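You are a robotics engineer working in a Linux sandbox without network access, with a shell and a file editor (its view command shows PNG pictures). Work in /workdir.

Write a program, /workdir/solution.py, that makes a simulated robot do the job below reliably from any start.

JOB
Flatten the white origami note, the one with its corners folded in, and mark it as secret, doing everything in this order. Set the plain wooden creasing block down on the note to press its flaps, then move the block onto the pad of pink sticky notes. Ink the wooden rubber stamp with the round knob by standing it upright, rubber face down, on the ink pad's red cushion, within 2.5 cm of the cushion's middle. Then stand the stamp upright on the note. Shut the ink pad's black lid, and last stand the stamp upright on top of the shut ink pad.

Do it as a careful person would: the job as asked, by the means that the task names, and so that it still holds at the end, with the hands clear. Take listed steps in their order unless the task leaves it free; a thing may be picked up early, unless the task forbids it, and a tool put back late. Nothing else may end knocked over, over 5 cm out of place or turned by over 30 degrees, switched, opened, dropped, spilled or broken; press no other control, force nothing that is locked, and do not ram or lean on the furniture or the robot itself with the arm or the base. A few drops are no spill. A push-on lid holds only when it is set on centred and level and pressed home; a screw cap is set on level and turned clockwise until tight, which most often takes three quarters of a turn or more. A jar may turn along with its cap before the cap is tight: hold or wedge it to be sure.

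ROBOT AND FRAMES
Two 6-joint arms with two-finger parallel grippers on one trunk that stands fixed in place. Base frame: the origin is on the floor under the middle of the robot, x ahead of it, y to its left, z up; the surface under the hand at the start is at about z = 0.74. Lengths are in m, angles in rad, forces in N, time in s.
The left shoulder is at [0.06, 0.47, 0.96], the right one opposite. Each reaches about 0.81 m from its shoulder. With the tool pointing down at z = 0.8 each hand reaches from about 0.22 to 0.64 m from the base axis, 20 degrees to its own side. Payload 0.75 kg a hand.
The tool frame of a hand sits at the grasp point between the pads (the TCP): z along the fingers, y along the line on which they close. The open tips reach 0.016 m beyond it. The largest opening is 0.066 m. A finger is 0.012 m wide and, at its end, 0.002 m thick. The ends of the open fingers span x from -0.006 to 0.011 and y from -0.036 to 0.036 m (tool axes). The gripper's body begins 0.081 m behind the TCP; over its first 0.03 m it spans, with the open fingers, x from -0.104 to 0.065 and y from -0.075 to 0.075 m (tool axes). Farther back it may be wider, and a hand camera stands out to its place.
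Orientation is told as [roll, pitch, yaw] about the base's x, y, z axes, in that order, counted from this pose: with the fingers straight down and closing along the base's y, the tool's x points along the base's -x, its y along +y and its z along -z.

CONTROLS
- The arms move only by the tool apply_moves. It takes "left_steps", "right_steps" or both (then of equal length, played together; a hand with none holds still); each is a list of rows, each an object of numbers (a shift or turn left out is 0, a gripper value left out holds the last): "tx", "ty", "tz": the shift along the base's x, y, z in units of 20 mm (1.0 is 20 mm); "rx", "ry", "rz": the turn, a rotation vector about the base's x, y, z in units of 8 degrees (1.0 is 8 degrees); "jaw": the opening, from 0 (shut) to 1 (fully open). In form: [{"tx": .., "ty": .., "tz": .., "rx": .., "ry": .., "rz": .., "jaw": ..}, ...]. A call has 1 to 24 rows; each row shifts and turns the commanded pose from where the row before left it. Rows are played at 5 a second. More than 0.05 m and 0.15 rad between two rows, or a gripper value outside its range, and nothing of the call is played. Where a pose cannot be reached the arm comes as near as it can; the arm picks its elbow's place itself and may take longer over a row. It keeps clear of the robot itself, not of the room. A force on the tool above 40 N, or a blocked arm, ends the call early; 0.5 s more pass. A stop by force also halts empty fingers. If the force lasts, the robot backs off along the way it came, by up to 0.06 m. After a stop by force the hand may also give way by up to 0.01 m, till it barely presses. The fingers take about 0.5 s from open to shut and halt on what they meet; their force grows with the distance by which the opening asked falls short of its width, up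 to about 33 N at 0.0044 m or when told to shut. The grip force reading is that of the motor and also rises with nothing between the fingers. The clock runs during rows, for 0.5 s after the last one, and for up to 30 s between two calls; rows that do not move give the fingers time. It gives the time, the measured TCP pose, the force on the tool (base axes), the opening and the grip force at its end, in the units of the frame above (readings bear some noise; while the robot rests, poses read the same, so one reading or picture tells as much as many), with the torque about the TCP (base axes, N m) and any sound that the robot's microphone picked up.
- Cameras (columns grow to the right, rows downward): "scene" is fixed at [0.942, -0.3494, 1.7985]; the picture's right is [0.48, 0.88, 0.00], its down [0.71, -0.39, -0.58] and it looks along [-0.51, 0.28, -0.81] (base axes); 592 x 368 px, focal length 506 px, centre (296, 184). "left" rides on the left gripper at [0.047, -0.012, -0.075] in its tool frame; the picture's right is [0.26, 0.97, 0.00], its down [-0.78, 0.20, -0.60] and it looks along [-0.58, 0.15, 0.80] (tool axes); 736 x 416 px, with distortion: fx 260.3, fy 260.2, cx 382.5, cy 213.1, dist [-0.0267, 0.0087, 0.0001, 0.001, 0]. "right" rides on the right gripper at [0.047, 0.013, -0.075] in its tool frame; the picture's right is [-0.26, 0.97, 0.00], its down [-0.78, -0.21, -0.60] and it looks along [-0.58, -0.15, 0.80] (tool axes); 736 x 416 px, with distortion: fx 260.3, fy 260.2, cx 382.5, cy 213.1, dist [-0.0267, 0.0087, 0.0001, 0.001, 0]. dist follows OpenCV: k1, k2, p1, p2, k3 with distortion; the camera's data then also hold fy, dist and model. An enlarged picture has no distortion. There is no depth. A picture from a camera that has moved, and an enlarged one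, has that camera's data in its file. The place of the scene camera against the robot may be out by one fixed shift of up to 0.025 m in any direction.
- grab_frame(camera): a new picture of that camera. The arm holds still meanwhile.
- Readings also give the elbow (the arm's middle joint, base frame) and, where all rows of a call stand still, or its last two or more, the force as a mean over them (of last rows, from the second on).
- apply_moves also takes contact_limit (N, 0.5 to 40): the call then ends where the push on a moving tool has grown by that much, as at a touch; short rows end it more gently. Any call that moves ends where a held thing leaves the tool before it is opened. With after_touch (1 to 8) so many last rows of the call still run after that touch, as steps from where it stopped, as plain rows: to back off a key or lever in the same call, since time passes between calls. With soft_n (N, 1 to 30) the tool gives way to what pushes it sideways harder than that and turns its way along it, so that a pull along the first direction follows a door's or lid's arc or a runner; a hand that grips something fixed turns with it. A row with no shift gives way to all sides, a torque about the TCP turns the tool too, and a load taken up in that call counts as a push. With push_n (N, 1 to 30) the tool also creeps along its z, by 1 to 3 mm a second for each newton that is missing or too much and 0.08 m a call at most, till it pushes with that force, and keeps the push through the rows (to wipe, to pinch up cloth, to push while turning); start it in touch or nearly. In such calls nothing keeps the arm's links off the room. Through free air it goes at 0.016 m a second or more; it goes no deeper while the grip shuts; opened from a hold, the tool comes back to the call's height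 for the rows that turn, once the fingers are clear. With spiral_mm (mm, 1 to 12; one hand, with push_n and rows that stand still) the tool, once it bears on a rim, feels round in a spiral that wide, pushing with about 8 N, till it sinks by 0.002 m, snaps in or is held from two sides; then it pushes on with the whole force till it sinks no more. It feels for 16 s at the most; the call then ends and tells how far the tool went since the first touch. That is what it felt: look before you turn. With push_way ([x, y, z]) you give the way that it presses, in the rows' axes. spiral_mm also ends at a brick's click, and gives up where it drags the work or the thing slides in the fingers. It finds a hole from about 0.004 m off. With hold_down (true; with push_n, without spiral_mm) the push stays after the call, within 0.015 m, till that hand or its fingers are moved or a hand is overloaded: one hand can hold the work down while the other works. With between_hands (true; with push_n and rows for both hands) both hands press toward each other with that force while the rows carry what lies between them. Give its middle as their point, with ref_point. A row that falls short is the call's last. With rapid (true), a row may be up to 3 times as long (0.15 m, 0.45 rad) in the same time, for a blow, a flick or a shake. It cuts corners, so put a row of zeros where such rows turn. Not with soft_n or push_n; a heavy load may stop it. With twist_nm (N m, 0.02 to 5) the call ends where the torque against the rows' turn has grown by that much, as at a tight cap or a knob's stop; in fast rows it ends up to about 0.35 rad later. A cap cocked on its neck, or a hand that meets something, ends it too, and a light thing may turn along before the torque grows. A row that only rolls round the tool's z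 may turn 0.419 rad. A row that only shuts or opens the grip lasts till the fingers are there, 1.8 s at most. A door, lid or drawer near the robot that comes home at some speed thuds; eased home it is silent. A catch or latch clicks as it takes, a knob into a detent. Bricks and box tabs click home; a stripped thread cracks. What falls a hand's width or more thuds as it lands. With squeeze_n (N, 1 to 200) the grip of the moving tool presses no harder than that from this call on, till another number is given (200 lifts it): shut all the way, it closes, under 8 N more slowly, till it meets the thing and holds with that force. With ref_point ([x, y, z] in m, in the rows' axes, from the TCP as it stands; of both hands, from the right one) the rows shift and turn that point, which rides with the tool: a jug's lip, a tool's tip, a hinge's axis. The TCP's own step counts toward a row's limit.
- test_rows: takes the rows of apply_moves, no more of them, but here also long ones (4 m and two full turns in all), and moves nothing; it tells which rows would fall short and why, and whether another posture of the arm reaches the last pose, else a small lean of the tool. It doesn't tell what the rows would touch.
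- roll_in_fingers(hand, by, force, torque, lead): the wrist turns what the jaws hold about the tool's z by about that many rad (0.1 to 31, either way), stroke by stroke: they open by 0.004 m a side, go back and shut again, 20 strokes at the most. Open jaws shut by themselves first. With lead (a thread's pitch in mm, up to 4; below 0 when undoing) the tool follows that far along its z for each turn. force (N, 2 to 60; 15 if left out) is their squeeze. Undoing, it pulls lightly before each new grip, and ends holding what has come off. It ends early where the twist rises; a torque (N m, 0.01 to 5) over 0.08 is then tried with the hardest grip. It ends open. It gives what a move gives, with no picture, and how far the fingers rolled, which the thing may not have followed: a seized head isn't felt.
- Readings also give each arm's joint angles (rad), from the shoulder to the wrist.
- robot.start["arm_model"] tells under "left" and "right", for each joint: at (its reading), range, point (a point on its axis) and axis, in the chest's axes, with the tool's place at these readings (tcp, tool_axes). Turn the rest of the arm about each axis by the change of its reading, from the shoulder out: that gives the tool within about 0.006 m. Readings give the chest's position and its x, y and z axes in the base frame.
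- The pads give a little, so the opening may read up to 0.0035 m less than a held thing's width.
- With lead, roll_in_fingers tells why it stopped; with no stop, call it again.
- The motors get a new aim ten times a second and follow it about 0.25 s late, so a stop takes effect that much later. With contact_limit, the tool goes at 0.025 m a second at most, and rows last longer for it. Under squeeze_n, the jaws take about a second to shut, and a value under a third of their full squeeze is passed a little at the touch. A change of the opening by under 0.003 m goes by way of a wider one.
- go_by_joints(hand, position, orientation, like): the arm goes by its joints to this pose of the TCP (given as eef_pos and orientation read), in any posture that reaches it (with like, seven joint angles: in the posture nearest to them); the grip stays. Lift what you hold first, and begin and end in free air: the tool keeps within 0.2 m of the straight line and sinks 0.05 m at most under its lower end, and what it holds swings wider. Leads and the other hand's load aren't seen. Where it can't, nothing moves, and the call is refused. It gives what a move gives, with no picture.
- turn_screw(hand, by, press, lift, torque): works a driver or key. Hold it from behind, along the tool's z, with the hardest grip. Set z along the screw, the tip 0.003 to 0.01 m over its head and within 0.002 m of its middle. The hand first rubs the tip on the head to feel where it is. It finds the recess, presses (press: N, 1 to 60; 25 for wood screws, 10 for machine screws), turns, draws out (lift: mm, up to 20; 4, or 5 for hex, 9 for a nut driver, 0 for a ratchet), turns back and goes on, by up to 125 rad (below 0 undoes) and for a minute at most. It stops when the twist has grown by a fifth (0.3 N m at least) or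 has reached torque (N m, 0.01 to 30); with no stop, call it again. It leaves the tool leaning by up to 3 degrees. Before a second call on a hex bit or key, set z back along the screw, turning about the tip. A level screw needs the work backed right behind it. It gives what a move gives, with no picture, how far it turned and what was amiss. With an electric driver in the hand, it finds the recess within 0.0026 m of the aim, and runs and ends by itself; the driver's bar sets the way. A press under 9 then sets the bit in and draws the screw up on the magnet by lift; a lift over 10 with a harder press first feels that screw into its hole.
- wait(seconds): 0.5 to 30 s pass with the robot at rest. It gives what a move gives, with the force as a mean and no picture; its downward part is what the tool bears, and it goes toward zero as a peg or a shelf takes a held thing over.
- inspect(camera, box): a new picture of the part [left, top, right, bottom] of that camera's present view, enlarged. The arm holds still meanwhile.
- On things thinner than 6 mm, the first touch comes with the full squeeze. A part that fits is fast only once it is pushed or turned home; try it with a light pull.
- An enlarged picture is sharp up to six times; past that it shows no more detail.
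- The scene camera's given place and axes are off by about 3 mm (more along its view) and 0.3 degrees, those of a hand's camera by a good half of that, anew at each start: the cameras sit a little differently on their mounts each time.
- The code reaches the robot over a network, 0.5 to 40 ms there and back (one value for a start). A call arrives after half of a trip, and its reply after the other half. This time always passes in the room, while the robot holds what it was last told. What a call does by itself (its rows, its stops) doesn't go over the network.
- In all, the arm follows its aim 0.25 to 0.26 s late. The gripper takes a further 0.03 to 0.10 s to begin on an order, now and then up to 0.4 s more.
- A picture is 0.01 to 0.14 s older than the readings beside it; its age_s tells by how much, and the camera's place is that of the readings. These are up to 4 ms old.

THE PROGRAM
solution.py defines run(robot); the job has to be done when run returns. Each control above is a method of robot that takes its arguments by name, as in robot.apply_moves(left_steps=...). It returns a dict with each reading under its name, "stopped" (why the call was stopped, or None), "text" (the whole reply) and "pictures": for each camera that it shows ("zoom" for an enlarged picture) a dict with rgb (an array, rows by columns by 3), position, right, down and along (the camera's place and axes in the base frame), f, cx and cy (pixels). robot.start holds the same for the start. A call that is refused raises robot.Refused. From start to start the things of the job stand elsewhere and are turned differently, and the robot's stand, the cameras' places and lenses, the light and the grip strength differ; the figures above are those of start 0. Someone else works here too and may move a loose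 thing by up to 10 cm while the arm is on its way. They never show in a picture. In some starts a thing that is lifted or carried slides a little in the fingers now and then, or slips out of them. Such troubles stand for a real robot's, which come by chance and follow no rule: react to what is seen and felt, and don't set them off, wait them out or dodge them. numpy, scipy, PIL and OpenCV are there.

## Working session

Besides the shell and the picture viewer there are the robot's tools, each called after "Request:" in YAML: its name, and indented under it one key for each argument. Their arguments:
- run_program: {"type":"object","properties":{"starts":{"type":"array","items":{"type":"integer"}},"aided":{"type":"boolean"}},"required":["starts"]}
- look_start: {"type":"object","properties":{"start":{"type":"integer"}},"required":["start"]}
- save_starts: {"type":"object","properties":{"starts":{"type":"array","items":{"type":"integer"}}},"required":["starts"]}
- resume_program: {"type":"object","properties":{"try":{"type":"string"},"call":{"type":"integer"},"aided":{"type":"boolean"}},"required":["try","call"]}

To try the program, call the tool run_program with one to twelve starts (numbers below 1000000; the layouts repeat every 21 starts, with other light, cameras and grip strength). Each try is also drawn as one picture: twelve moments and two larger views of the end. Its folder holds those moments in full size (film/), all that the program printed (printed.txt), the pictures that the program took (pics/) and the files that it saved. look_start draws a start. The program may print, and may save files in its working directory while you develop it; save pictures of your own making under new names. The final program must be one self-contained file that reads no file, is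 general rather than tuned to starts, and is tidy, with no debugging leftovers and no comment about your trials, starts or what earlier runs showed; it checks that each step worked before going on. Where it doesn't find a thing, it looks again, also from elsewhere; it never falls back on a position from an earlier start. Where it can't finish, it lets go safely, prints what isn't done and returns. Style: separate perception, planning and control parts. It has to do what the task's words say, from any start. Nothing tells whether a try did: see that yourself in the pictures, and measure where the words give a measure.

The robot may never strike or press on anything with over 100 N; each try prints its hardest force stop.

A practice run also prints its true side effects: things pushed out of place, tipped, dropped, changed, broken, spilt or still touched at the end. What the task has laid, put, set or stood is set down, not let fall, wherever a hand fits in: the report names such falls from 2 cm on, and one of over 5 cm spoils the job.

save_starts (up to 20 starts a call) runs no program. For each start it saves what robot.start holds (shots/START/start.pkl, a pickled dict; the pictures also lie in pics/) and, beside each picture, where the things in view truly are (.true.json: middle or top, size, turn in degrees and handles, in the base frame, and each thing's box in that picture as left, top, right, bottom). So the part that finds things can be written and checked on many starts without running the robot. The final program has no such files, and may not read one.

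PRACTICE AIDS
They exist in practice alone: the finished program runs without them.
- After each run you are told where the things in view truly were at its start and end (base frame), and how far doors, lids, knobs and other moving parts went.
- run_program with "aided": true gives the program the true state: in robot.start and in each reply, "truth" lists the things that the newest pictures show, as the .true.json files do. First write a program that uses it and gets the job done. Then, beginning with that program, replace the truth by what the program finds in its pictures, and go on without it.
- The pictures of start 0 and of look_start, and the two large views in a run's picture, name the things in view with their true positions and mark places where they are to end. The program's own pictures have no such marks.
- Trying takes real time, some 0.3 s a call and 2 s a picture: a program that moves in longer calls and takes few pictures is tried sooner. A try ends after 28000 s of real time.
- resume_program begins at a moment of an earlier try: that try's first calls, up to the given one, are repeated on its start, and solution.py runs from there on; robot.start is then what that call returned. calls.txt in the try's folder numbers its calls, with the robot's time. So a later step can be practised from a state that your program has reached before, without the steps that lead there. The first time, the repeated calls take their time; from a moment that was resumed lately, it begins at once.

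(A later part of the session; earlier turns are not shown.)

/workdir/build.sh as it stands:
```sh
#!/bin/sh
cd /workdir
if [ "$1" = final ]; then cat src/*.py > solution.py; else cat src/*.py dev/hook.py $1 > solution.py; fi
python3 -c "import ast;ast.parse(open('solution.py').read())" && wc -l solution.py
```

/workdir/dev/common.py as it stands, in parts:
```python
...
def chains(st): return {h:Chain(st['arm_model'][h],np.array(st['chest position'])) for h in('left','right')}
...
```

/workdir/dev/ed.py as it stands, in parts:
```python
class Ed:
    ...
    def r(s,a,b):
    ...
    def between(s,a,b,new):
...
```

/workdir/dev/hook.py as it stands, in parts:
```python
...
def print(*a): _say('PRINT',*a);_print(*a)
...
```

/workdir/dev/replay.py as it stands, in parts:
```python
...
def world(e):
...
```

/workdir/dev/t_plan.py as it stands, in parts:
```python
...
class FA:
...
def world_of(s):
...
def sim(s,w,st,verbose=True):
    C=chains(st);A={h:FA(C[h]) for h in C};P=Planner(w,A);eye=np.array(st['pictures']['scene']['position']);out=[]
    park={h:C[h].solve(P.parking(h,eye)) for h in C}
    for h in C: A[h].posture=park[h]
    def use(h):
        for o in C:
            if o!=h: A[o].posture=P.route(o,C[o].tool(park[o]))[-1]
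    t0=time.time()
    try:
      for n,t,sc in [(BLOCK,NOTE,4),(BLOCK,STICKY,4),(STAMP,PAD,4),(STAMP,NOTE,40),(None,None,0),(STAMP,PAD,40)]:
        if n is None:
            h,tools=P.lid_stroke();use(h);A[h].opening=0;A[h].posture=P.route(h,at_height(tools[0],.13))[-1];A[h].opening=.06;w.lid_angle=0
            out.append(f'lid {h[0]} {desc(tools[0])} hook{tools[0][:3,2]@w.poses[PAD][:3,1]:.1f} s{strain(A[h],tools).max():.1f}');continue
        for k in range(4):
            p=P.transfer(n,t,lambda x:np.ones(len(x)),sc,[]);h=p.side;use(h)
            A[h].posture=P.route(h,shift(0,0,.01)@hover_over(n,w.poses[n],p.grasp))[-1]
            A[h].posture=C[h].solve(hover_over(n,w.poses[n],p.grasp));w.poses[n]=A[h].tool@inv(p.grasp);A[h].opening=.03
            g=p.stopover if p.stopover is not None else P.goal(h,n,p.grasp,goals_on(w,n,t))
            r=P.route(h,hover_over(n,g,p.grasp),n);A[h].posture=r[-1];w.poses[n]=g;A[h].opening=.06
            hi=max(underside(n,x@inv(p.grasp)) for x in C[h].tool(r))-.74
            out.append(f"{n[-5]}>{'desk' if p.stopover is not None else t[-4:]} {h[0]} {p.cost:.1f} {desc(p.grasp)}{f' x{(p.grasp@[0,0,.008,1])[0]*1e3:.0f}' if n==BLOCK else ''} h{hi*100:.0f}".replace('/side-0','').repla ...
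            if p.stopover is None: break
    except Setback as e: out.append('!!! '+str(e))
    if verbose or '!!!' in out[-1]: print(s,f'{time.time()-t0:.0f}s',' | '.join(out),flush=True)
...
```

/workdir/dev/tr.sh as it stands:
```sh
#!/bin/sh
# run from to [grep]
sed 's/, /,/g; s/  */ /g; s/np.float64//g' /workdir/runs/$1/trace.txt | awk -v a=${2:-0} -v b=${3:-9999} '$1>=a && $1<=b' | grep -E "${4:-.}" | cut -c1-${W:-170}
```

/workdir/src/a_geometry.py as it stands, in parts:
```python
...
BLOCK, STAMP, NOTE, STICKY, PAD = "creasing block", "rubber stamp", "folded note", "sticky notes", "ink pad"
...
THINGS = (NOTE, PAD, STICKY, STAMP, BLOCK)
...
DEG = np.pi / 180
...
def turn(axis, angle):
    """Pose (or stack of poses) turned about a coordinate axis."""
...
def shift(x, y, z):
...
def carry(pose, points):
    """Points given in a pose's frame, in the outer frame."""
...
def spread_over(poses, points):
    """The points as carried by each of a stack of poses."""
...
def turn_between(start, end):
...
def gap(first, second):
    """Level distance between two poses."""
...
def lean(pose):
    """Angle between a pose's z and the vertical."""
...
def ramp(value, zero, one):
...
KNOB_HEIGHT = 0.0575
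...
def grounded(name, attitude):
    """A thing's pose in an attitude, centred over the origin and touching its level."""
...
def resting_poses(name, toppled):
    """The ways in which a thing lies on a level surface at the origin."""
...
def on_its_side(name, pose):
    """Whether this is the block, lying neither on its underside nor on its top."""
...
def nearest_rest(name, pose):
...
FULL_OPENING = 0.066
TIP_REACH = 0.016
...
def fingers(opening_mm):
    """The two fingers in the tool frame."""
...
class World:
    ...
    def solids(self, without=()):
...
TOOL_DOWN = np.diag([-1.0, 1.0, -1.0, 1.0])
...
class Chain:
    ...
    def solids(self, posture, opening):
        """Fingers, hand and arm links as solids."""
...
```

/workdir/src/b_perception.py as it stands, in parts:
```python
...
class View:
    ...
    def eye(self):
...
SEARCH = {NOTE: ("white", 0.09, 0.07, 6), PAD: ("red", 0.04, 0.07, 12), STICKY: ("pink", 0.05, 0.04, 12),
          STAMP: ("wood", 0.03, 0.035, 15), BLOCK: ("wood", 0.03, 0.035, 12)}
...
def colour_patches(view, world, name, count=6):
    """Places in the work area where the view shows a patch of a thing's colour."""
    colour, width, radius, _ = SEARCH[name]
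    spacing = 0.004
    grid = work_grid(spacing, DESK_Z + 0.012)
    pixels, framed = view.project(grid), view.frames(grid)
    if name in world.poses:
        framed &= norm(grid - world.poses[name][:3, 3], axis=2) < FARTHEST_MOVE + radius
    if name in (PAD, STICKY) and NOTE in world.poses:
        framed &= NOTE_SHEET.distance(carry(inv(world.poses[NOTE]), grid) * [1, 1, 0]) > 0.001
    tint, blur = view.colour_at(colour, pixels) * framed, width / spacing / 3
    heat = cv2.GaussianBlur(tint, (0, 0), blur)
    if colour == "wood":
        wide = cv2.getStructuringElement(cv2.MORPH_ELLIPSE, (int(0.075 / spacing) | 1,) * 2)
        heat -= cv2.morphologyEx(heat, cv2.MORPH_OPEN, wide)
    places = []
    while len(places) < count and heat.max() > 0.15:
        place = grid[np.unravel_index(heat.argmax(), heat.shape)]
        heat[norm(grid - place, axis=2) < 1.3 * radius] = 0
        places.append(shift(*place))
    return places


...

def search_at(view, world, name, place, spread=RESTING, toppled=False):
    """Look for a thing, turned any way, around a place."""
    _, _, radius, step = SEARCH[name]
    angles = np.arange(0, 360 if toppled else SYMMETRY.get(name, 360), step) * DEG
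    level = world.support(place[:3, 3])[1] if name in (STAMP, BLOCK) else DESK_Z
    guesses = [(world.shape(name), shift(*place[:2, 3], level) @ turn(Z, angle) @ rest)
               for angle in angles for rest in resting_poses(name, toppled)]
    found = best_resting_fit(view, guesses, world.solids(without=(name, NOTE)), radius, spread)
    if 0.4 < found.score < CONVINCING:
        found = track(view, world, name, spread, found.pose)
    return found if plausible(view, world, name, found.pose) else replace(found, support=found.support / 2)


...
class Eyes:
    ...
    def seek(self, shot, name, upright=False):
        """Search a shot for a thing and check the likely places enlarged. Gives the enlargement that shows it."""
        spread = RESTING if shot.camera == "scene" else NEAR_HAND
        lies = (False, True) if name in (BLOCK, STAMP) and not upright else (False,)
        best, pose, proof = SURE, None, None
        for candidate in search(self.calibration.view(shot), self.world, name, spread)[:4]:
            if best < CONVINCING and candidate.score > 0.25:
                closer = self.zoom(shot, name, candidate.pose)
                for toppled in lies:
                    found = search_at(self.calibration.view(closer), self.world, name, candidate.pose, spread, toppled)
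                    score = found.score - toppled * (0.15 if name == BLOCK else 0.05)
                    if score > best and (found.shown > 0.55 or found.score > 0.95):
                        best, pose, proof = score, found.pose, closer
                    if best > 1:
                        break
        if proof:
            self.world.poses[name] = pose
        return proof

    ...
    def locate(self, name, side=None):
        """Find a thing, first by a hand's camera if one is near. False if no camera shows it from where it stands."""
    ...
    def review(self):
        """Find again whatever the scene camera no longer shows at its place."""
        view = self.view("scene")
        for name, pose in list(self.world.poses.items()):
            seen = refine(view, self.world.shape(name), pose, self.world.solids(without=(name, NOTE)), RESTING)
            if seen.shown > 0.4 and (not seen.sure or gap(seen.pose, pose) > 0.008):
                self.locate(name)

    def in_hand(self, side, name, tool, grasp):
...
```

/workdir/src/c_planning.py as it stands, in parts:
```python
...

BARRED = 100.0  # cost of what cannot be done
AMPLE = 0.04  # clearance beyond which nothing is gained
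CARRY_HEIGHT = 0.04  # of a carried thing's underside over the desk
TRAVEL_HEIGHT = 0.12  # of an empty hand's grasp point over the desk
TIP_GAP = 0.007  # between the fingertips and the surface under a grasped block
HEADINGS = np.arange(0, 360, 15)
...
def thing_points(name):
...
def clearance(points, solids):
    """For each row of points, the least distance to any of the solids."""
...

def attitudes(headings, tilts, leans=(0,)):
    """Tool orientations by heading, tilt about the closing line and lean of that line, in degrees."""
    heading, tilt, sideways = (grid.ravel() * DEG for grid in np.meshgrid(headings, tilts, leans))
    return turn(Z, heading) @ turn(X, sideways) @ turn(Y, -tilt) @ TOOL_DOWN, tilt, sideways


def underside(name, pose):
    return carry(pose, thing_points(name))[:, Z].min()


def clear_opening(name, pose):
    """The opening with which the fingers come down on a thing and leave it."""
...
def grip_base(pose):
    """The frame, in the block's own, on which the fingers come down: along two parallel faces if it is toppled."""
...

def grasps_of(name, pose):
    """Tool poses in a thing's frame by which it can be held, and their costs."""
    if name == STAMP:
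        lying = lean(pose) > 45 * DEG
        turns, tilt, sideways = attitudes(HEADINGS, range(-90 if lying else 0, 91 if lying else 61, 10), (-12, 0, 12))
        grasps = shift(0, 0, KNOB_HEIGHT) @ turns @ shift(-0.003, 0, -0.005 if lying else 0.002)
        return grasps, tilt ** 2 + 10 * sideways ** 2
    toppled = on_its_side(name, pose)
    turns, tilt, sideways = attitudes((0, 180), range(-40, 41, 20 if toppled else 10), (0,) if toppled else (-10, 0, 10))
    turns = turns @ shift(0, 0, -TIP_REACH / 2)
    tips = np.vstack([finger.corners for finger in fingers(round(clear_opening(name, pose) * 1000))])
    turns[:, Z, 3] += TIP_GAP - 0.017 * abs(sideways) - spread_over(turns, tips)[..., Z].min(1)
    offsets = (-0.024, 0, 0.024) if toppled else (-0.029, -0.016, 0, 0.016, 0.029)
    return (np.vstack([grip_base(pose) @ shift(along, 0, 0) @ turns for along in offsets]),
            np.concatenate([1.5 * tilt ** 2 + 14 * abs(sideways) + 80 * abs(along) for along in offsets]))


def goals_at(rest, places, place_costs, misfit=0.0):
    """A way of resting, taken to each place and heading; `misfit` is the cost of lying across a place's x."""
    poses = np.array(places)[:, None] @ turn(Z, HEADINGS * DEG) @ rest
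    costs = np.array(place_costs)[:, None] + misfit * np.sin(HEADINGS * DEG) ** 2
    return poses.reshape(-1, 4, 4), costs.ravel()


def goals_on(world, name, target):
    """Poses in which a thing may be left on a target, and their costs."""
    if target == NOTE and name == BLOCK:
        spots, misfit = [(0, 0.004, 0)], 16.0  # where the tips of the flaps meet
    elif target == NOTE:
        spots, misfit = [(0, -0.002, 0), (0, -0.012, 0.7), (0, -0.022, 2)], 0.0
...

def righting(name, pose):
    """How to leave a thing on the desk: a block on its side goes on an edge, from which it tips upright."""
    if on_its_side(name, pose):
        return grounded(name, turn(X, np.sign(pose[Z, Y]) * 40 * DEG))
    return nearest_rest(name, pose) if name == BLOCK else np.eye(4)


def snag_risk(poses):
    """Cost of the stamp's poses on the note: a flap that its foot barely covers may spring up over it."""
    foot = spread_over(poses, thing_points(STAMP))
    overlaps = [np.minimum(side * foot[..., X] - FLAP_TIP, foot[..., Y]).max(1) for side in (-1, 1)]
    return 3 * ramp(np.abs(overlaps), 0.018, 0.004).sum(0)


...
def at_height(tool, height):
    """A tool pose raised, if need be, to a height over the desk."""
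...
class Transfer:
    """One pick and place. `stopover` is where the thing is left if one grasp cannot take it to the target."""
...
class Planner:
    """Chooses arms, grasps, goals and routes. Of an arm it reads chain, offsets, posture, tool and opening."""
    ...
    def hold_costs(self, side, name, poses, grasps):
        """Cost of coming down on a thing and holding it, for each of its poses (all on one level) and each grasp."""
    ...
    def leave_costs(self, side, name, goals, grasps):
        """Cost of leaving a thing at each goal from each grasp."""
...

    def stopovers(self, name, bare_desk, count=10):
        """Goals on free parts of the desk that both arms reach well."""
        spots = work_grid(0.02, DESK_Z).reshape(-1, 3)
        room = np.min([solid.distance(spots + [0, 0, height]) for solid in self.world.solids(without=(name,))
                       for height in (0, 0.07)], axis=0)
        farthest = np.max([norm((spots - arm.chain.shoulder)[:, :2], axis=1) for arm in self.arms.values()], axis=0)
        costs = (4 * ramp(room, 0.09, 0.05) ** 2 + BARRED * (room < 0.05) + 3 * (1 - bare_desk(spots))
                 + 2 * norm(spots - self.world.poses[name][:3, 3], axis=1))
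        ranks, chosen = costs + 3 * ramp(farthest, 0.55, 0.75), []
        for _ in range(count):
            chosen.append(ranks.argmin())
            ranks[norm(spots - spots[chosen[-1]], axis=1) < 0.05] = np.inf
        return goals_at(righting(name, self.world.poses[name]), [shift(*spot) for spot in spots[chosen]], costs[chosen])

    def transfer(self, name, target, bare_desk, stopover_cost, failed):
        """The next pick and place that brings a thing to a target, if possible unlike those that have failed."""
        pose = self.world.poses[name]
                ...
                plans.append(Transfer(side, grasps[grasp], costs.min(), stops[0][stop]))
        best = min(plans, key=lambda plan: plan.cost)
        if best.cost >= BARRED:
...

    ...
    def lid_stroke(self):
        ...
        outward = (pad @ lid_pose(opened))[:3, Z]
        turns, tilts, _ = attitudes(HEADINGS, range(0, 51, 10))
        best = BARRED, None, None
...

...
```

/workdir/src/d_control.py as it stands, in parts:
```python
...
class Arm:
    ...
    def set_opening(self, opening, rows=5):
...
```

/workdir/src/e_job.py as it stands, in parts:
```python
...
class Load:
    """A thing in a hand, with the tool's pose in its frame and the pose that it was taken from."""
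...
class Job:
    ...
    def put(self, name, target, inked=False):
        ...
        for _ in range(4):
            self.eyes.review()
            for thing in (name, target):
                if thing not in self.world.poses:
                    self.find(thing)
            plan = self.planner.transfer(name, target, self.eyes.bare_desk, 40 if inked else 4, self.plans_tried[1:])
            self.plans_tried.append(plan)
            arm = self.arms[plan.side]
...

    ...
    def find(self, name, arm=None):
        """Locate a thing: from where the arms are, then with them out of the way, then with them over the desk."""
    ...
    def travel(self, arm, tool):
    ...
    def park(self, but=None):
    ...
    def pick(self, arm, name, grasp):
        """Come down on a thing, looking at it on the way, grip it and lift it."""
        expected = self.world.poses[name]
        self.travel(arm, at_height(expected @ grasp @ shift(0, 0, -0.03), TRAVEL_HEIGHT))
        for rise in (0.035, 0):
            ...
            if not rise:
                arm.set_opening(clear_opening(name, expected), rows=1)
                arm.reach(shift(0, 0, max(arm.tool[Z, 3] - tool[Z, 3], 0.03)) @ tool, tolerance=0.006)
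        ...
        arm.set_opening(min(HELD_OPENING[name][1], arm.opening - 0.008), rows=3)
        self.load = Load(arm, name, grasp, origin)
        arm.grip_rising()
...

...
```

```bash
cd /workdir; W=150 dev/tr.sh 027_start74 178 260 'PLAN|PRINT|EVENT|mv|MOVED|GRIP' | head -40; echo; W=150 dev/tr.sh 027_start73 160 400 'PLAN|PRINT|EVENT|MOVED|GRIP|DAB|LETGO|GLIM| note ' | head -60
```

```text
 178.6 c143 p66 mv l by [0.0,0.0,5.0] miss [-0.1,0.5,1.9] 0.5 z 105.0 F [9.3,-15.2,-6.6] op 24.6
 180.1 c144 p66 MOVED rubber stamp [96.0,53.0,-75.0] apply_moves
 181.2 c145 p66 mv l by [0.0,0.0,40.0] miss [-2.1,1.5,-1.6] 0.4 z 144.2 F [-0.4,3.4,-10.1] op 65.7
 182.8 c148 p68 PRINT Trying again,as TEST DROP 4 [0.479,0.127,0.755] tilt 89.
 184.3 c157 p76 PLAN rubber stamp -> folded note left cost 21.2 tilt 80 side -12 x0 
 191.4 c158 p76 mv l by [135.7,69.3,-27.3] miss [0.9,2.3,-2.5] 0.5 z 117.5 F [-30.1,20.5,-2.1] op 66.0
 193.1 c160 p77 mv l by [-1.3,-7.8,-63.9] miss [0.5,-0.0,2.5] 0.4 z 56.2 F [8.9,-5.3,5.2] op 66.0
 196.1 c163 p78 mv l by [0.2,0.9,-35.8] miss [0.4,-2.2,2.3] 0.4 z 19.8 F [2.8,-1.5,4.8] op 56.1
 197.1 c165 p79 mv l by [-0.2,2.4,-2.2] miss [-0.3,-0.6,-0.0] 0.1 z 17.6 F [8.6,-6.6,6.3] op 55.5
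 200.0 c167 p79 EVENT [] stopped in row 4 (left hand): the force on the tool passed its limit at 40 N (the readings are from after the stop); the comm
 200.0 c167 p79 PRINT Trying again,as a move was stopped in row 4 (left hand): the force on the tool passed its limit at 40 N (the readings are from a
 201.1 c168 p79 mv l by [0.2,-3.9,7.6] miss [4.5,-2.3,8.3] 1.2 z 34.9 F [-6.5,5.4,-8.1] op 24.9
 202.2 c169 p79 mv l by [-4.5,2.3,-8.3] miss [-0.7,-0.4,1.1] 0.1 z 27.7 F [8.9,-4.6,3.9] op 24.9
 204.0 c170 p79 mv l by [0.0,0.0,-6.0] miss [-1.9,1.4,-3.4] 0.7 z 18.2 F [-21.8,16.3,5.1] op 24.9
 204.9 c171 p79 mv l by [0.0,-0.0,-3.0] miss [0.6,-0.4,2.6] 0.2 z 17.9 F [-17.2,13.6,5.9] op 24.9
 206.0 c172 p79 mv l by [0.0,-0.0,-3.0] miss [0.1,-0.0,2.4] 0.1 z 17.2 F [-4.3,4.6,11.5] op 24.9
 210.8 c175 p79 mv l by [-0.0,0.0,101.8] miss [0.4,-2.9,0.9] 0.8 z 120.9 F [-4.4,2.9,-7.6] op 55.5
 212.1 c182 p85 PLAN rubber stamp -> folded note left cost 26.3 tilt 80 side -12 x0 
 215.6 c183 p85 mv l by [0.8,3.8,-3.0] miss [1.0,-0.4,2.7] 0.3 z 122.7 F [2.3,-2.0,-4.3] op 65.7
 217.3 c185 p86 mv l by [-1.0,-4.3,-69.6] miss [-1.8,1.9,-4.6] 1.0 z 48.6 F [-8.7,7.2,3.8] op 65.7
 218.4 c186 p86 EVENT [] stopped in row 2 (left hand): the force on the tool passed its limit at 40 N (the readings are from after the stop); the comm
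 218.4 c186 p86 PRINT Trying again,as a move was stopped in row 2 (left hand): the force on the tool passed its limit at 40 N (the readings are from a
 219.9 c187 p86 mv l by [-0.0,0.0,63.6] miss [0.1,-1.1,1.7] 0.7 z 121.7 F [-3.7,3.2,-9.9] op 65.7
 219.9 c188 p87 PLAN rubber stamp -> folded note left cost 39.5 tilt 80 side -12 x0 
 222.3 c189 p87 mv l by [2.3,4.0,-1.9] miss [2.0,-1.9,5.0] 0.9 z 124.7 F [1.4,-1.9,3.2] op 65.7
 223.9 c191 p88 mv l by [-4.5,-0.8,-71.5] miss [0.6,0.9,-0.4] 0.3 z 52.8 F [8.1,-5.7,5.9] op 65.7
 226.7 c194 p89 mv l by [0.2,-1.3,-29.9] miss [1.1,-0.7,2.4] 0.6 z 19.8 F [10.2,-6.7,4.0] op 55.5
 229.7 c197 p90 GRIP 24.9
 232.4 c198 p90 mv l by [0.7,0.4,74.4] miss [0.6,-0.9,-0.6] 0.3 z 96.9 F [-4.2,2.9,-9.4] op 24.9
 234.2 c200 p91 EVENT [] stopped in row 3 (left hand): the force on the tool passed its limit at 40 N (the readings are from after the stop); the comm
 234.2 c200 p91 PRINT Trying again,as a move was stopped in row 3 (left hand): the force on the tool passed its limit at 40 N (the readings are from a
 237.1 c201 p91 mv l by [-0.2,0.5,-81.8] miss [1.7,-1.6,2.4] 0.6 z 27.4 F [-2.2,3.1,3.7] op 24.9
 238.1 c202 p91 mv l by [-1.7,1.6,-2.4] miss [0.1,0.2,-1.4] 0.3 z 23.5 F [9.1,-7.1,2.7] op 24.9
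 239.8 c203 p91 mv l by [0.0,-0.0,-6.0] miss [-1.5,1.1,0.6] 0.3 z 18.1 F [-6.5,3.8,5.3] op 24.9
 240.7 c204 p91 mv l by [-0.0,0.0,-3.0] miss [-0.1,-0.4,2.4] 0.1 z 17.5 F [-5.2,3.8,7.5] op 24.9
 241.7 c205 p91 mv l by [0.0,-0.0,-3.0] miss [0.5,-0.3,3.5] 0.1 z 18.1 F [-12.1,9.6,9.0] op 24.9
 247.1 c208 p91 mv l by [0.0,-0.0,102.7] miss [0.4,1.2,-0.9] 0.4 z 119.1 F [-5.1,1.9,-9.5] op 55.5
 248.2 c217 p99 PLAN rubber stamp -> folded note left cost 28.7 tilt 80 side -12 x0 
 251.7 c218 p99 mv l by [-0.7,2.4,-1.9] miss [0.3,-1.0,-1.2] 0.4 z 118.8 F [-30.2,21.3,-2.0] op 66.0
 253.4 c220 p100 mv l by [-0.5,-4.0,-66.1] miss [-0.7,-1.4,2.0] 0.3 z 54.7 F [4.2,-3.3,5.7] op 66.0

 163.2 c134 p58 MOVED rubber stamp [-68.0,0.0,-79.0] apply_moves
 165.9 c138 p60 PRINT Trying again,as TEST DROP 4 [0.317,-0.107,0.755] tilt 89.
 167.4 c147 p68 PLAN rubber stamp -> folded note right cost 3.7 tilt 51 side -12 x-0 
 185.0 c157 p71 GRIP 27.0
 195.0 c164 p75 track (74,'right') note 0.83 (s0.79 f0.89 v0.44) err [0.7,4.6,-0.8] yaw -0 lean 0/None 
 197.9 c166 p75 DAB true underside [(-13.3,0)]
 198.9 c170 p78 track (77,'right') note 0.75 (s0.71 f0.83 v0.45) err [1.1,3.0,-1.7] yaw -0 lean 0/None UNSURE
 198.9 c172 p80 track (80,'sceneZ') note 0.09 (s0.82 f0.67 v0.14) err [1.2,2.9,-0.0] yaw -0 lean 0/None UNSURE
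 198.9 c175 p83 GLIMPSE ('folded note','right') -0.05
 198.9 c176 p84 search_at (84,'sceneZ') note 0.97 (s0.95 f0.63 v0.42) err [42.3,2.1,0.0] yaw -167 lean 0/None 
 198.9 c176 p84 track (77,'right') note 0.49 (s0.48 f0.48 v0.37) err [56.9,-7.9,0.6] yaw 180 lean 0/None UNSURE
 198.9 c176 p84 PRINT Trying again,as the folded note has moved.
 208.7 c178 p84 LETGO true underside [(-4.0,91)]
 216.2 c185 p87 PLAN rubber stamp -> folded note right cost 3.7 tilt 70 side 12 x0 
 235.4 c194 p90 MOVED folded note [6.0,1.5] apply_moves
 236.7 c195 p90 GRIP 21.8
 246.1 c202 p94 track (93,'right') note 0.11 (s0.27 f0.49 v0.20) err [39.7,-3.9,-1.6] yaw -168 lean 0/None UNSURE
 246.1 c204 p96 track (96,'sceneZ') note 0.70 (s0.66 f0.55 v0.78) err [40.9,-4.4,-0.0] yaw -168 lean 0/None UNSURE
 246.1 c207 p99 GLIMPSE ('folded note','right') -0.86
 246.1 c208 p100 search_at (100,'sceneZ') note 0.69 (s0.65 f0.55 v0.78) err [40.9,-5.1,-0.0] yaw -168 lean 0/None UNSURE
 246.1 c209 p101 search_at (101,'sceneZ') note 0.67 (s0.62 f0.55 v0.78) err [40.9,-4.9,-0.0] yaw -168 lean 0/None UNSURE
 246.1 c210 p102 search_at (102,'sceneZ') note 0.61 (s0.59 f0.72 v0.36) err [-68.7,-94.7,-0.0] yaw 136 lean 0/None UNSURE
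 246.1 c213 p105 GLIMPSE ('folded note','right') -0.83
 246.1 c213 p105 PRINT Trying again,as the folded note cannot be seen.
 257.1 c215 p105 LETGO true underside [(-2.7,84)]
 262.8 c220 p105 EVENT [] stopped in row 4 (right hand): the force on the tool passed its limit at 40 N (the readings are from after the stop); the co
 262.8 c220 p105 PRINT Trying again,as a move was stopped in row 4 (right hand): the force on the tool passed its limit at 40 N (the readings are from
 262.8 c220 p105 LETGO true underside [(-12.6,81)]
 264.9 c221 p105 MOVED folded note [-11.0,-4.5] apply_moves
 268.1 c227 p109 track (109,'sceneZ') note 0.74 (s0.70 f0.64 v0.64) err [50.2,-3.7,-0.0] yaw -168 lean 0/None UNSURE
 268.1 c229 p111 GLIMPSE ('folded note',None) -0.15
 268.1 c230 p112 search_at (112,'sceneZ') note 0.90 (s0.86 f0.83 v0.45) err [0.7,1.4,-0.0] yaw 0 lean 0/None 
 268.1 c230 p112 PLAN rubber stamp -> folded note left cost 2.5 tilt 51 side 12 x0 
 284.2 c240 p117 PRINT Trying again,as the rubber stamp has moved.
 287.3 c246 p121 track (121,'sceneZ') note 0.59 (s0.55 f0.48 v0.89) err [50.2,-3.7,-0.0] yaw -168 lean 0/None UNSURE
 287.3 c248 p123 GLIMPSE ('folded note',None) -0.76
 287.3 c249 p124 search_at (124,'sceneZ') note 0.90 (s0.86 f0.83 v0.50) err [0.7,1.6,-0.0] yaw 0 lean 0/None 
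 287.3 c251 p126 PLAN rubber stamp -> folded note right cost 4.8 tilt 50 side 0 x0 
 307.4 c265 p131 GRIP 25.6
 317.9 c272 p135 track (134,'right') note 0.17 (s0.15 f0.43 v0.48) err [46.9,1.0,2.2] yaw -170 lean 0/None UNSURE
 317.9 c274 p137 track (137,'sceneZ') note 0.86 (s0.82 f0.72 v0.55) err [49.8,-4.6,-0.0] yaw -168 lean 0/None 
 317.9 c274 p137 track (134,'right') note 0.17 (s0.16 f0.38 v0.45) err [27.1,-13.2,1.5] yaw 172 lean 0/None UNSURE
 321.2 c276 p137 DAB true underside [(-12.1,0)]
 322.1 c277 p137 MOVED folded note [-4.0,1.5] apply_moves
 322.1 c280 p140 track (139,'right') note 0.37 (s0.35 f0.50 v0.40) err [46.7,6.4,0.1] yaw -177 lean 0/None UNSURE
 322.1 c282 p142 track (142,'sceneZ') note 0.92 (s0.88 f0.85 v0.53) err [52.8,-4.7,0.0] yaw -169 lean 0/None 
 322.1 c282 p142 track (139,'right') note 0.37 (s0.36 f0.35 v0.39) err [42.8,-21.6,1.2] yaw -177 lean 0/None UNSURE
 322.1 c282 p142 LETGO true underside [(5.1,0)]
 326.9 c285 p142 MOVED rubber stamp [-3.0,0.0,-16.0] apply_moves
 331.0 c291 p145 track (144,'right') note 0.29 (s0.26 f0.34 v0.69) err [39.1,-3.4,-1.8] yaw -173 lean 0/None UNSURE
 331.0 c293 p147 track (147,'sceneZ') note 0.72 (s0.68 f0.67 v0.67) err [55.1,-4.5,-0.0] yaw -169 lean 0/None UNSURE
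 331.0 c296 p150 GLIMPSE ('folded note','right') -2.06
 331.0 c297 p151 search_at (151,'rightZ') note 0.73 (s0.67 f0.90 v0.64) err [0.0,0.8,-5.1] yaw 1 lean 0/None UNSURE
 336.4 c301 p154 track (154,'sceneZ') note 0.55 (s0.51 f0.45 v0.99) err [55.1,-4.1,-0.0] yaw -169 lean 0/None UNSURE
 336.4 c303 p156 GLIMPSE ('folded note',None) -0.9
 340.3 c306 p158 track (157,'left') note 0.43 (s0.38 f0.50 v0.95) err [47.4,-11.9,-0.8] yaw 180 lean 0/None UNSURE
 340.3 c308 p160 track (160,'sceneZ') note 0.56 (s0.51 f0.45 v0.99) err [55.2,-4.2,-0.0] yaw -169 lean 0/None UNSURE
 340.3 c311 p163 GLIMPSE ('folded note','left') -2.63
 345.3 c314 p165 track (164,'left') note 0.52 (s0.48 f0.45 v0.89) err [50.6,-3.9,-0.3] yaw -169 lean 0/None UNSURE
 345.3 c316 p167 track (167,'sceneZ') note 0.55 (s0.51 f0.45 v0.99) err [55.1,-4.0,-0.0] yaw -169 lean 0/None UNSURE
```

```bash
cd /workdir; cat > /tmp/e.py <<'E'
import sys; sys.path.insert(0,'dev')
from ed import Ed
with Ed('b') as e:
    e.r('''    colour, width, radius, _ = SEARCH[name]
    spacing = 0.004
''','''    colour, width, radius, _ = SEARCH[name]
    colour, spacing = world.note_colour if name == NOTE else colour, 0.004
''')
    e.r('''                    score = found.score - toppled * (0.15 if name == BLOCK else 0.05)
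''','''                    score = found.score - surprise(self.world, name, found.pose)
''')
    e.r('''def search_at(view''','''def surprise(world, name, pose):
    """By how much more a sighting must score if it shows a thing tipped over or turned far round."""
    if name in (BLOCK, STAMP):
        return (0.15 if name == BLOCK else 0.05) * (lean(pose) > 25 * DEG)
    return 0.25 * (name != STICKY and norm(turn_between(world.poses.get(name, pose), pose)) > 60 * DEG)


def search_at(view''')
    e.r('''        """Find again whatever the scene camera no longer shows at its place."""
        view = self.view("scene")
''','''        """Find again whatever the scene camera no longer shows at its place; gives what is still missing."""
        view, missing = self.view("scene"), [name for name in THINGS if name not in self.world.poses]
''')
    e.r('''gap(seen.pose, pose) > 0.008):
                self.locate(name)
''','''gap(seen.pose, pose) > 0.008) and not self.locate(name):
                missing.append(name)
        return missing
''')
with Ed('c') as e:
    e.between('def attitudes(','def underside(','''def attitudes(headings, tilts, leans=(0,)):
    """Tool orientations by heading, tilt about the closing line and lean of that line (in degrees), with these."""
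    heading, tilt, sideways = (grid.ravel() * DEG for grid in np.meshgrid(headings, tilts, leans))
    return turn(Z, heading) @ turn(X, sideways) @ turn(Y, -tilt) @ TOOL_DOWN, heading, tilt, sideways


''')
    e.between('def grasps_of(','def goals_at(','''def grasps_of(name, pose):
    """Tool poses in a thing's frame by which it can be taken, and their costs."""
    if name == STAMP:
        lying = lean(pose) > 45 * DEG
        turns, _, tilt, sideways = attitudes(HEADINGS, range(-90, 91, 10) if lying else range(0, 61, 10), (-12, 0, 12))
        grasps = shift(0, 0, KNOB_HEIGHT) @ turns @ shift(-0.003, 0, -0.005 if lying else 0.002)
        return grasps, tilt ** 2 + 10 * sideways ** 2
    if on_its_side(name, pose):
        offsets, angles = (-0.024, 0, 0.024), ((0, 180), range(-40, 41, 20))
    else:
        offsets, angles = (-0.029, -0.016, 0, 0.016, 0.029), ((-30, 0, 30, 150, 180, 210), range(-40, 41, 10), (-10, 0, 10))
    turns, heading, tilt, sideways = attitudes(*angles)
    turns = turns @ shift(0, 0, -TIP_REACH / 2)
    tips = np.vstack([finger.corners for finger in fingers(round(clear_opening(name, pose) * 1000))])
    turns[:, Z, 3] += TIP_GAP - 0.017 * abs(sideways) - spread_over(turns, tips)[..., Z].min(1)
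    costs = 1.5 * tilt ** 2 + 14 * abs(sideways) + 24 * abs(np.sin(heading))
    return (np.vstack([grip_base(pose) @ shift(along, 0, 0) @ turns for along in offsets]),
            np.concatenate([costs + 80 * abs(along) for along in offsets]))


def squared(name, grasps):
    """Grasps as they are once the jaws are shut: these turn a block that they meet askew."""
    pads = grasps @ shift(0, 0, TIP_REACH / 2)
    skew = np.arcsin(pads[..., X, Y]) * np.sign(pads[..., Y, Y]) if name == BLOCK else 0
    pads[..., :3] = turn(Z, skew) @ pads[..., :3]
    return pads @ shift(0, 0, -TIP_REACH / 2)


''')
    e.between('def righting(','def snag_risk(','''def ways_to_leave(name, pose, inked):
    """How a thing may be left on the desk, and at what cost. A block on its side goes on an edge, to tip upright."""
    if on_its_side(name, pose):
        return [(grounded(name, turn(X, np.sign(pose[Z, Y]) * 40 * DEG)), 0)]
    if name == BLOCK:
        return [(nearest_rest(name, pose), STOPOVER)]
    upright = [(np.eye(4), STOPOVER + STAIN * inked)]
    return upright + [(nearest_rest(name, pose), STOPOVER)] if lean(pose) > 45 * DEG else upright


''')
    e.r('''BARRED = 100.0  # cost of what cannot be done
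''','''BARRED = 100.0  # cost of what cannot be done
STOPOVER, STAIN = 4.0, 36.0  # costs of leaving a thing on the desk on its way, and of the stamp's ink touching the desk
''')
    e.r('def stopovers(self, name, bare_desk, count=10):','def stopovers(self, name, inked, bare_desk, count=10):')
    e.between('        return goals_at(righting(','        best = min(plans, key','''        places = [shift(*spot) for spot in spots[chosen]]
        goals = [goals_at(rest, places, costs[chosen] + cost)
                 for rest, cost in ways_to_leave(name, self.world.poses[name], inked)]
        return tuple(np.concatenate(part) for part in zip(*goals))

    def transfer(self, name, target, inked, bare_desk, failed):
        """The next pick and place that brings a thing to a target, if possible unlike those that have failed."""
        pose = self.world.poses[name]
        grasps, grasp_costs = grasps_of(name, pose)
        holds, goals = squared(name, grasps), goals_on(self.world, name, target)
        take = {side: self.hold_costs(side, name, pose[None], grasps)[0] + grasp_costs for side in self.arms}
        for plan in failed:
            take[plan.side] += 2 * ramp(abs(grasps - plan.grasp).max((1, 2)), 0.6, 0)
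        leave = {side: self.leave_costs(side, name, goals, holds).min(0) for side in self.arms}
        toppled = on_its_side(name, pose)
        plans = [Transfer(side, grasps[costs.argmin()], costs.min() + toppled * BARRED / 2)
                 for side in self.arms for costs in [take[side] + leave[side]]]
        if min(plan.cost for plan in plans) > 2 + min(cost for _, cost in ways_to_leave(name, pose, inked)):
            stops = self.stopovers(name, inked, bare_desk)
            at_stop = {side: self.leave_costs(side, name, stops, holds) for side in self.arms}
            onward = np.min([(at_stop[side] + grasp_costs + leave[side]).min(1) for side in self.arms], axis=0)
            for side in self.arms:
                costs = take[side] + at_stop[side] + (0 if toppled else (onward - stops[1])[:, None])
                stop, grasp = np.unravel_index(costs.argmin(), costs.shape)
                plans.append(Transfer(side, grasps[grasp], costs.min(), stops[0][stop]))
''')
    e.r('turns, tilts, _ = attitudes(HEADINGS','turns, _, tilts, _ = attitudes(HEADINGS')
with Ed('e') as e:
    e.r('''            self.eyes.review()
            for thing in (name, target):
                if thing not in self.world.poses:
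                    self.find(thing)
            plan = self.planner.transfer(name, target, self.eyes.bare_desk, 40 if inked else 4, self.plans_tried[1:])
''','''            if self.plans_tried:
                self.park()
            for thing in self.eyes.review():
                if thing in (name, target):
                    self.find(thing)
            plan = self.planner.transfer(name, target, inked, self.eyes.bare_desk, self.plans_tried[1:])
''')
    e.r('''        expected = self.world.poses[name]
        self.travel(arm, at_height(expected @ grasp''','''        expected, hold = self.world.poses[name], squared(name, grasp)
        self.travel(arm, at_height(expected @ grasp''')
    e.r('arm.set_opening(clear_opening(name, expected), rows=1)','arm.set_opening(clear_opening(name, expected) if np.allclose(hold, grasp) else FULL_OPENING, rows=1)')
    e.r('Load(arm, name, grasp, origin)','Load(arm, name, hold, origin @ grasp @ inv(hold))')
E
cat dev/ed.py; cp -r src /tmp/src_027; python3 /tmp/e.py; sed -i 's/P.transfer(n,t,lambda x:np.ones(len(x)),sc,\[\])/P.transfer(n,t,sc>10,lambda x:np.ones(len(x)),[])/' dev/t_plan.py; cat dev/x_drop.py; ls dev/x_*; diff /tmp/src_027/c_planning.py src/c_planning.py | grep -c .
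```

```text
class Ed:
    def __init__(s,n):
        import glob;s.p=glob.glob(f'/workdir/src/{n}_*.py')[0] if len(n)==1 else n;s.s=open(s.p).read()
    def __enter__(s): return s
    def __exit__(s,t,*a):
        if t is None: open(s.p,'w').write(s.s)
    def r(s,a,b):
        assert s.s.count(a)==1,(s.s.count(a),a);s.s=s.s.replace(a,b)
    def all(s,a,b):
        assert a in s.s,a;s.s=s.s.replace(a,b)
    def between(s,a,b,new):
        assert s.s.count(a)==1,(s.s.count(a),a);i=s.s.index(a);j=s.s.index(b,i+1) if b else len(s.s);s.s=s.s[:i]+new+s.s[j:]
_tr=Job.travel;_dr={}
def _travel(s,arm,tool):
    if s.load and 'done' not in _dr:
        rng=_dr.setdefault('rng',np.random.default_rng(int(abs(s.rig.robot.start['left_eef_pos'][0])*1e4)))
        k=_dr.setdefault('k',int(rng.choice([2,3,3,4,4,5])));seen=_dr.setdefault('seen',[])
        if not any(l is s.load for l in seen): seen.append(s.load)
        if len(seen)==k:
            _dr['done']=1;route=s.planner.route(arm.side,tool,s.load.name);n=int(rng.integers(8,22))
            arm.follow(route[:n],STEADY)
            P=s.world.poses[s.load.name]=arm.tool@inv(s.load.grasp);m=shift(*arm.tool[:3,3])
            ax=[P[:3,0],-P[:3,0]] if s.load.name==BLOCK else [turn(Z,a)[:3,0] for a in rng.uniform(0,6.3,3)]
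            c=[m@twist(np.r_[0,0,.005,a*(1.0 if s.load.name==BLOCK else .6)])@inv(m)@arm.tool for a in ax]
            arm.move(min(c,key=lambda t:strain(arm,t)),STEADY);arm._play([{'jaw':1.0},STILL,STILL,STILL]);arm.move(shift(0,0,.04)@arm.tool,STEADY);arm._play([{'jaw':0.0},STILL,STILL])
            s.rig.shoot(arm.side);s.rig.shoot('scene');t=_T.get(s.load.name,{})
            raise Setback(f"TEST DROP {k} {t.get('centre')} tilt {t.get('tilt')}")
    _tr(s,arm,tool)
Job.travel=_travel
dev/x_creep.py
dev/x_dab.py
dev/x_dab2.py
dev/x_drop.py
dev/x_knob.py
dev/x_note.py
97
```

```bash
cd /workdir/dev; cat > t_lie.py <<'E'
from t_plan import *
rng=np.random.default_rng(int(sys.argv[1]))
for s in range(21):
    st,w=world_of(s);C=chains(st);A={h:FA(C[h]) for h in C};P=Planner(w,A);row=[]
    w.poses[BLOCK]=shift(0,0,.01)@w.poses[STICKY];p0=w.poses[STAMP]
    while len(row)<3:
        u=rng.random();m=u*w.poses[PAD][:3,3]+(1-u)*(w.poses[NOTE] if rng.random()<.6 else p0)[:3,3]+np.r_[rng.normal(0,.03,2),0]
        p=shift(m[0],m[1],.74)@turn(Z,rng.uniform(0,6.3))@resting_poses(STAMP,True)[rng.choice([0,1,0,1,2])]
        if clearance(spread_over(p[None],thing_points(STAMP)),w.solids(without=(STAMP,NOTE)))[0]<0.003: continue
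        w.poses[STAMP]=p;t0=time.time()
        try:
            q=P.transfer(STAMP,NOTE,True,lambda x:np.ones(len(x)),[]);row.append(f"{q.cost:.0f}{'' if q.stopover is None else 'U' if lean(q.stopover)<.3 else 'L'}")
        except Setback: row.append('XX')
        row[-1]+=f'({time.time()-t0:.0f}s)'
    print(s,*row,end=' | ',flush=True)
print(__import__('resource').getrusage(0).ru_maxrss//1024)
E
export OPENBLAS_NUM_THREADS=1; timeout 560 python3 t_lie.py 0 > /tmp/a.txt 2>&1 & timeout 560 python3 t_plan.py > /tmp/b.txt 2>&1; wait; cat /tmp/a.txt; cut -c1-200 /tmp/b.txt
```

```text
0 XX(40s) 7(25s) 5(1s) | 1 XX(22s) 10L(21s) 3(1s) | 2 2(1s) 3(1s) XX(22s) | 3 4(1s) 5(1s) XX(31s) | 4 8(35s) 4(1s) 3(1s) | 5 1(1s) XX(24s) 7(33s) | 6 6(21s) 7(26s) 12(27s) | 7 16(39s) 13(44s) 3(1s) | 8 3(1s) 4(1s) 24L(39s) | 9 7(36s) 5(1s) 3(2s) | 0 11s b>note r 0.7 t20 x0 h4 | b>otes r 1.9 t30 x0 h6 | s> pad r 3.3 t50 h4 | s>note l 2.8 t32/side12 h4 | lid l tilt30/side0 hook-0.4 s0.2 | s> pad l 1.1 t40 h4
1 11s b>note r 3.0 t30 x16 h4 | b>otes l 0.8 t30 x0 h4 | s> pad r 0.7 t30 h4 | s>note r 0.8 t30 h4 | lid l tilt50/side0 hook-0.2 s1.0 | s> pad r 0.8 t30 h4
2 11s b>note r 4.7 t14/side-10 x0 h4 | b>otes l 0.8 t30 x0 h4 | s> pad r 1.1 t40 h4 | s>note r 1.5 t32/side-12 h6 | lid l tilt40/side0 hook-0.5 s0.9 | s> pad r 1.2 t40 h6
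3 11s b>note r 0.1 t10 x0 h4 | b>otes l 2.2 t40 x0 h4 | s> pad r 3.7 t41/side-12 h4 | s>note r 2.0 t40 h6 | lid l tilt20/side0 hook-0.3 s0.1 | s> pad l 1.1 t40 h4
4 17s b>note r 0.2 t0 x0 h11 | b>otes l 0.8 t30 x0 h4 | s> pad r 2.2 t32/side12 h4 | s>note l 0.7 t30 h4 | lid l tilt20/side0 hook0.3 s0.5 | s> pad l 0.5 t30 h4
5 17s b>note r 0.1 t0 x0 h4 | b>otes r 0.8 t30 x0 h6 | s> pad r 1.3 t23/side-12 h11 | s>note r 1.4 t16/side-12 h4 | lid r tilt30/side0 hook-0.4 s0.2 | s> pad r 0.6 t20 h4
6 9s b>note r 1.9 t30 x0 h4 | b>otes l 0.8 t30 x0 h4 | s> pad l 4.3 t60 h6 | s>note l 3.8 t50 h6 | lid l tilt40/side0 hook0.0 s1.8 | s> pad l 1.4 t40 h4
7 13s b>note r 0.2 t0 x0 h4 | b>otes l 3.7 t40 x16 h4 | s> pad r 2.2 t32/side-12 h4 | s>note r 3.0 t40 h4 | lid l tilt30/side0 hook-0.4 s0.3 | s> pad r 0.9 t30 h6
8 14s b>note r 3.9 t22/side-10 x0 h4 | b>otes r 0.2 t0 x0 h4 | s> pad l 0.9 t20 h4 | s>note l 3.9 t40 h4 | lid l tilt0/side0 hook0.0 s0.0 | s> pad l 2.0 t40 h4
9 13s b>note r 0.2 t10 x0 h4 | b>otes l 0.8 t30 x0 h4 | s> pad l 1.8 t40 h6 | s>note l 1.0 t23/side12 h4 | lid l tilt20/side0 hook-0.3 s0.1 | s> pad l 0.5 t20 h4
10 12s b>note r 0.7 t20 x0 h4 | b>otes r 1.5 t30 x0 h6 | s> pad r 0.6 t20 h4 | s>note r 0.9 t20 h4 | lid l tilt40/side0 hook-0.6 s1.3 | s> pad r 0.6 t20 h4
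11 12s b>note r 1.7 t30 x0 h4 | b>otes l 1.6 t30 x0 h4 | s> pad r 3.1 t40 h11 | s>note l 1.1 t30 h4 | lid l tilt30/side0 hook0.1 s0.8 | s> pad l 0.9 t30 h4
12 10s b>note r 0.0 t0 x0 h4 | b>otes l 3.6 t40 x-16 h4 | s> pad r 1.3 t32/side-12 h6 | s>note r 1.5 t32/side-12 h6 | lid l tilt30/side0 hook-0.5 s0.7 | s> pad r 0.8 t30 h6
13 9s b>note r 2.3 t10 x-16 h4 | b>otes l 1.6 t30 x0 h4 | s> pad r 1.2 t30 h4 | s>note r 1.5 t32/side-12 h4 | lid l tilt30/side0 hook0.0 s0.1 | s> pad l 1.2 t40 h4
14 11s b>note r 0.2 t20 x0 h4 | b>otes l 0.8 t30 x0 h4 | s> pad r 5.6 t50 h4 | s>note l 0.6 t30 h4 | lid l tilt40/side0 hook0.2 s0.7 | s> pad l 0.5 t30 h4
15 11s b>note r 0.1 t0 x0 h4 | b>otes l 0.6 t20 x0 h4 | s> pad r 5.3 t60 h4 | s>note l 0.8 t30 h4 | lid l tilt30/side0 hook-0.5 s0.3 | s> pad l 0.4 t30 h4
16 7s b>note r 0.0 t0 x0 h4 | b>otes r 2.3 t40 x0 h6 | s> pad r 6.0 t41/side-12 h4 | s>note l 2.8 t40 h4 | lid r tilt40/side0 hook-0.2 s1.6 | s> pad r 2.2 t40 h6
17 9s b>note r 1.3 t20 x0 h4 | b>otes l 0.6 t20 x0 h4 | s> pad r 3.6 t50 h4 | s>note l 2.8 t32/side12 h4 | lid l tilt30/side0 hook-0.1 s0.2 | s> pad l 0.9 t30 h4
18 10s b>note r 0.0 t0 x0 h4 | b>otes r 1.1 t30 x0 h6 | s> pad r 1.9 t40 h4 | s>note r 2.5 t40 h4 | lid l tilt40/side0 hook-0.3 s1.1 | s> pad r 1.9 t40 h4
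19 13s b>note r 0.7 t10 x0 h4 | b>otes l 0.8 t30 x0 h4 | s> pad r 1.5 t30 h4 | s>note r 2.1 t30 h11 | lid l tilt30/side0 hook-0.4 s0.1 | s> pad l 0.5 t30 h4
20 9s b>note r 0.3 t20 x0 h4 | b>otes l 1.8 t40 x0 h4 | s>desk r 9.0 t30 h4 | s> pad l 3.8 t50 h4 | s>note l 4.8 t41/side-12 h6 | lid l tilt40/side0 hook0.1 s1.3 | s> pad l 1.9 t40 h4
```

```bash
cd /workdir/dev; cat > t_lie2.py <<'E'
from t_plan import *
rng=np.random.default_rng(int(sys.argv[1]))
for s in range(12):
    st,w=world_of(s);C=chains(st);A={h:FA(C[h]) for h in C};P=Planner(w,A);row=[]
    w.poses[BLOCK]=shift(0,0,.01)@w.poses[STICKY];p0=w.poses[STAMP]
    while len(row)<3:
        u=rng.random();m=u*w.poses[PAD][:3,3]+(1-u)*(w.poses[NOTE] if rng.random()<.6 else p0)[:3,3]+np.r_[rng.normal(0,.03,2),0]
        yaw=rng.uniform(0,6.3);k=rng.choice([0,1,0,1,2])
        p=shift(m[0],m[1],.74)@turn(Z,yaw)@resting_poses(STAMP,True)[k]
        cl=clearance(spread_over(p[None],thing_points(STAMP)),w.solids(without=(STAMP,NOTE)))[0]
        if cl<0.003: continue
        w.poses[STAMP]=p;g,c=grasps_of(STAMP,p)
        t=[(P.hold_costs(h,STAMP,p[None],g)[0]+c).min() for h in C];row.append(1)
        kn=carry(inv(w.poses[PAD]),carry(p,[0,0,KNOB_HEIGHT]))
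        if min(t)>15: print(s,k,m[:2],np.round(t),'clear',round(cl,3),'knob in pad',kn[:2], 'axis',(inv(w.poses[PAD])@p)[:2,2])
E
export OPENBLAS_NUM_THREADS=1; timeout 560 python3 t_lie2.py 0
```

```text
0 1 [ 0.48 -0.  ] [104. 130.] clear 0.018 knob in pad [-0.02 -0.07] axis [0.82 0.57]
1 2 [ 0.45 -0.07] [103. 135.] clear 0.014 knob in pad [-0.02 -0.07] axis [-0.24  0.91]
2 2 [ 0.54 -0.18] [135.  17.] clear 0.04 knob in pad [ 0.09 -0.15] axis [0.94 0.06]
3 1 [ 0.62 -0.08] [135. 103.] clear 0.04 knob in pad [ 0.11 -0.18] axis [ 0.04 -1.  ]
5 1 [ 0.52 -0.12] [106. 100.] clear 0.04 knob in pad [-0.    0.11] axis [-0.72 -0.69]
8 2 [0.47 0.09] [ 15. 135.] clear 0.03 knob in pad [-0.1   0.01] axis [ 0.54 -0.77]
10 1 [ 0.55 -0.14] [123.  31.] clear 0.011 knob in pad [ 0.06 -0.06] axis [-0.27  0.96]
```

```bash
cd /workdir; cat > dev/x_skew.py <<'E'
_go=grasps_of
def grasps_of(n,p):
    g,c=_go(n,p)
    return g,(c+14*(abs(g[:,0,1])<.1)-12*(abs(g[:,0,1])>.1) if n==BLOCK else c)
_steps=Job.steps
Job.steps=lambda s:_steps(s)[:3]
E
./build.sh dev/x_skew.py
```

```text
1985 solution.py
```

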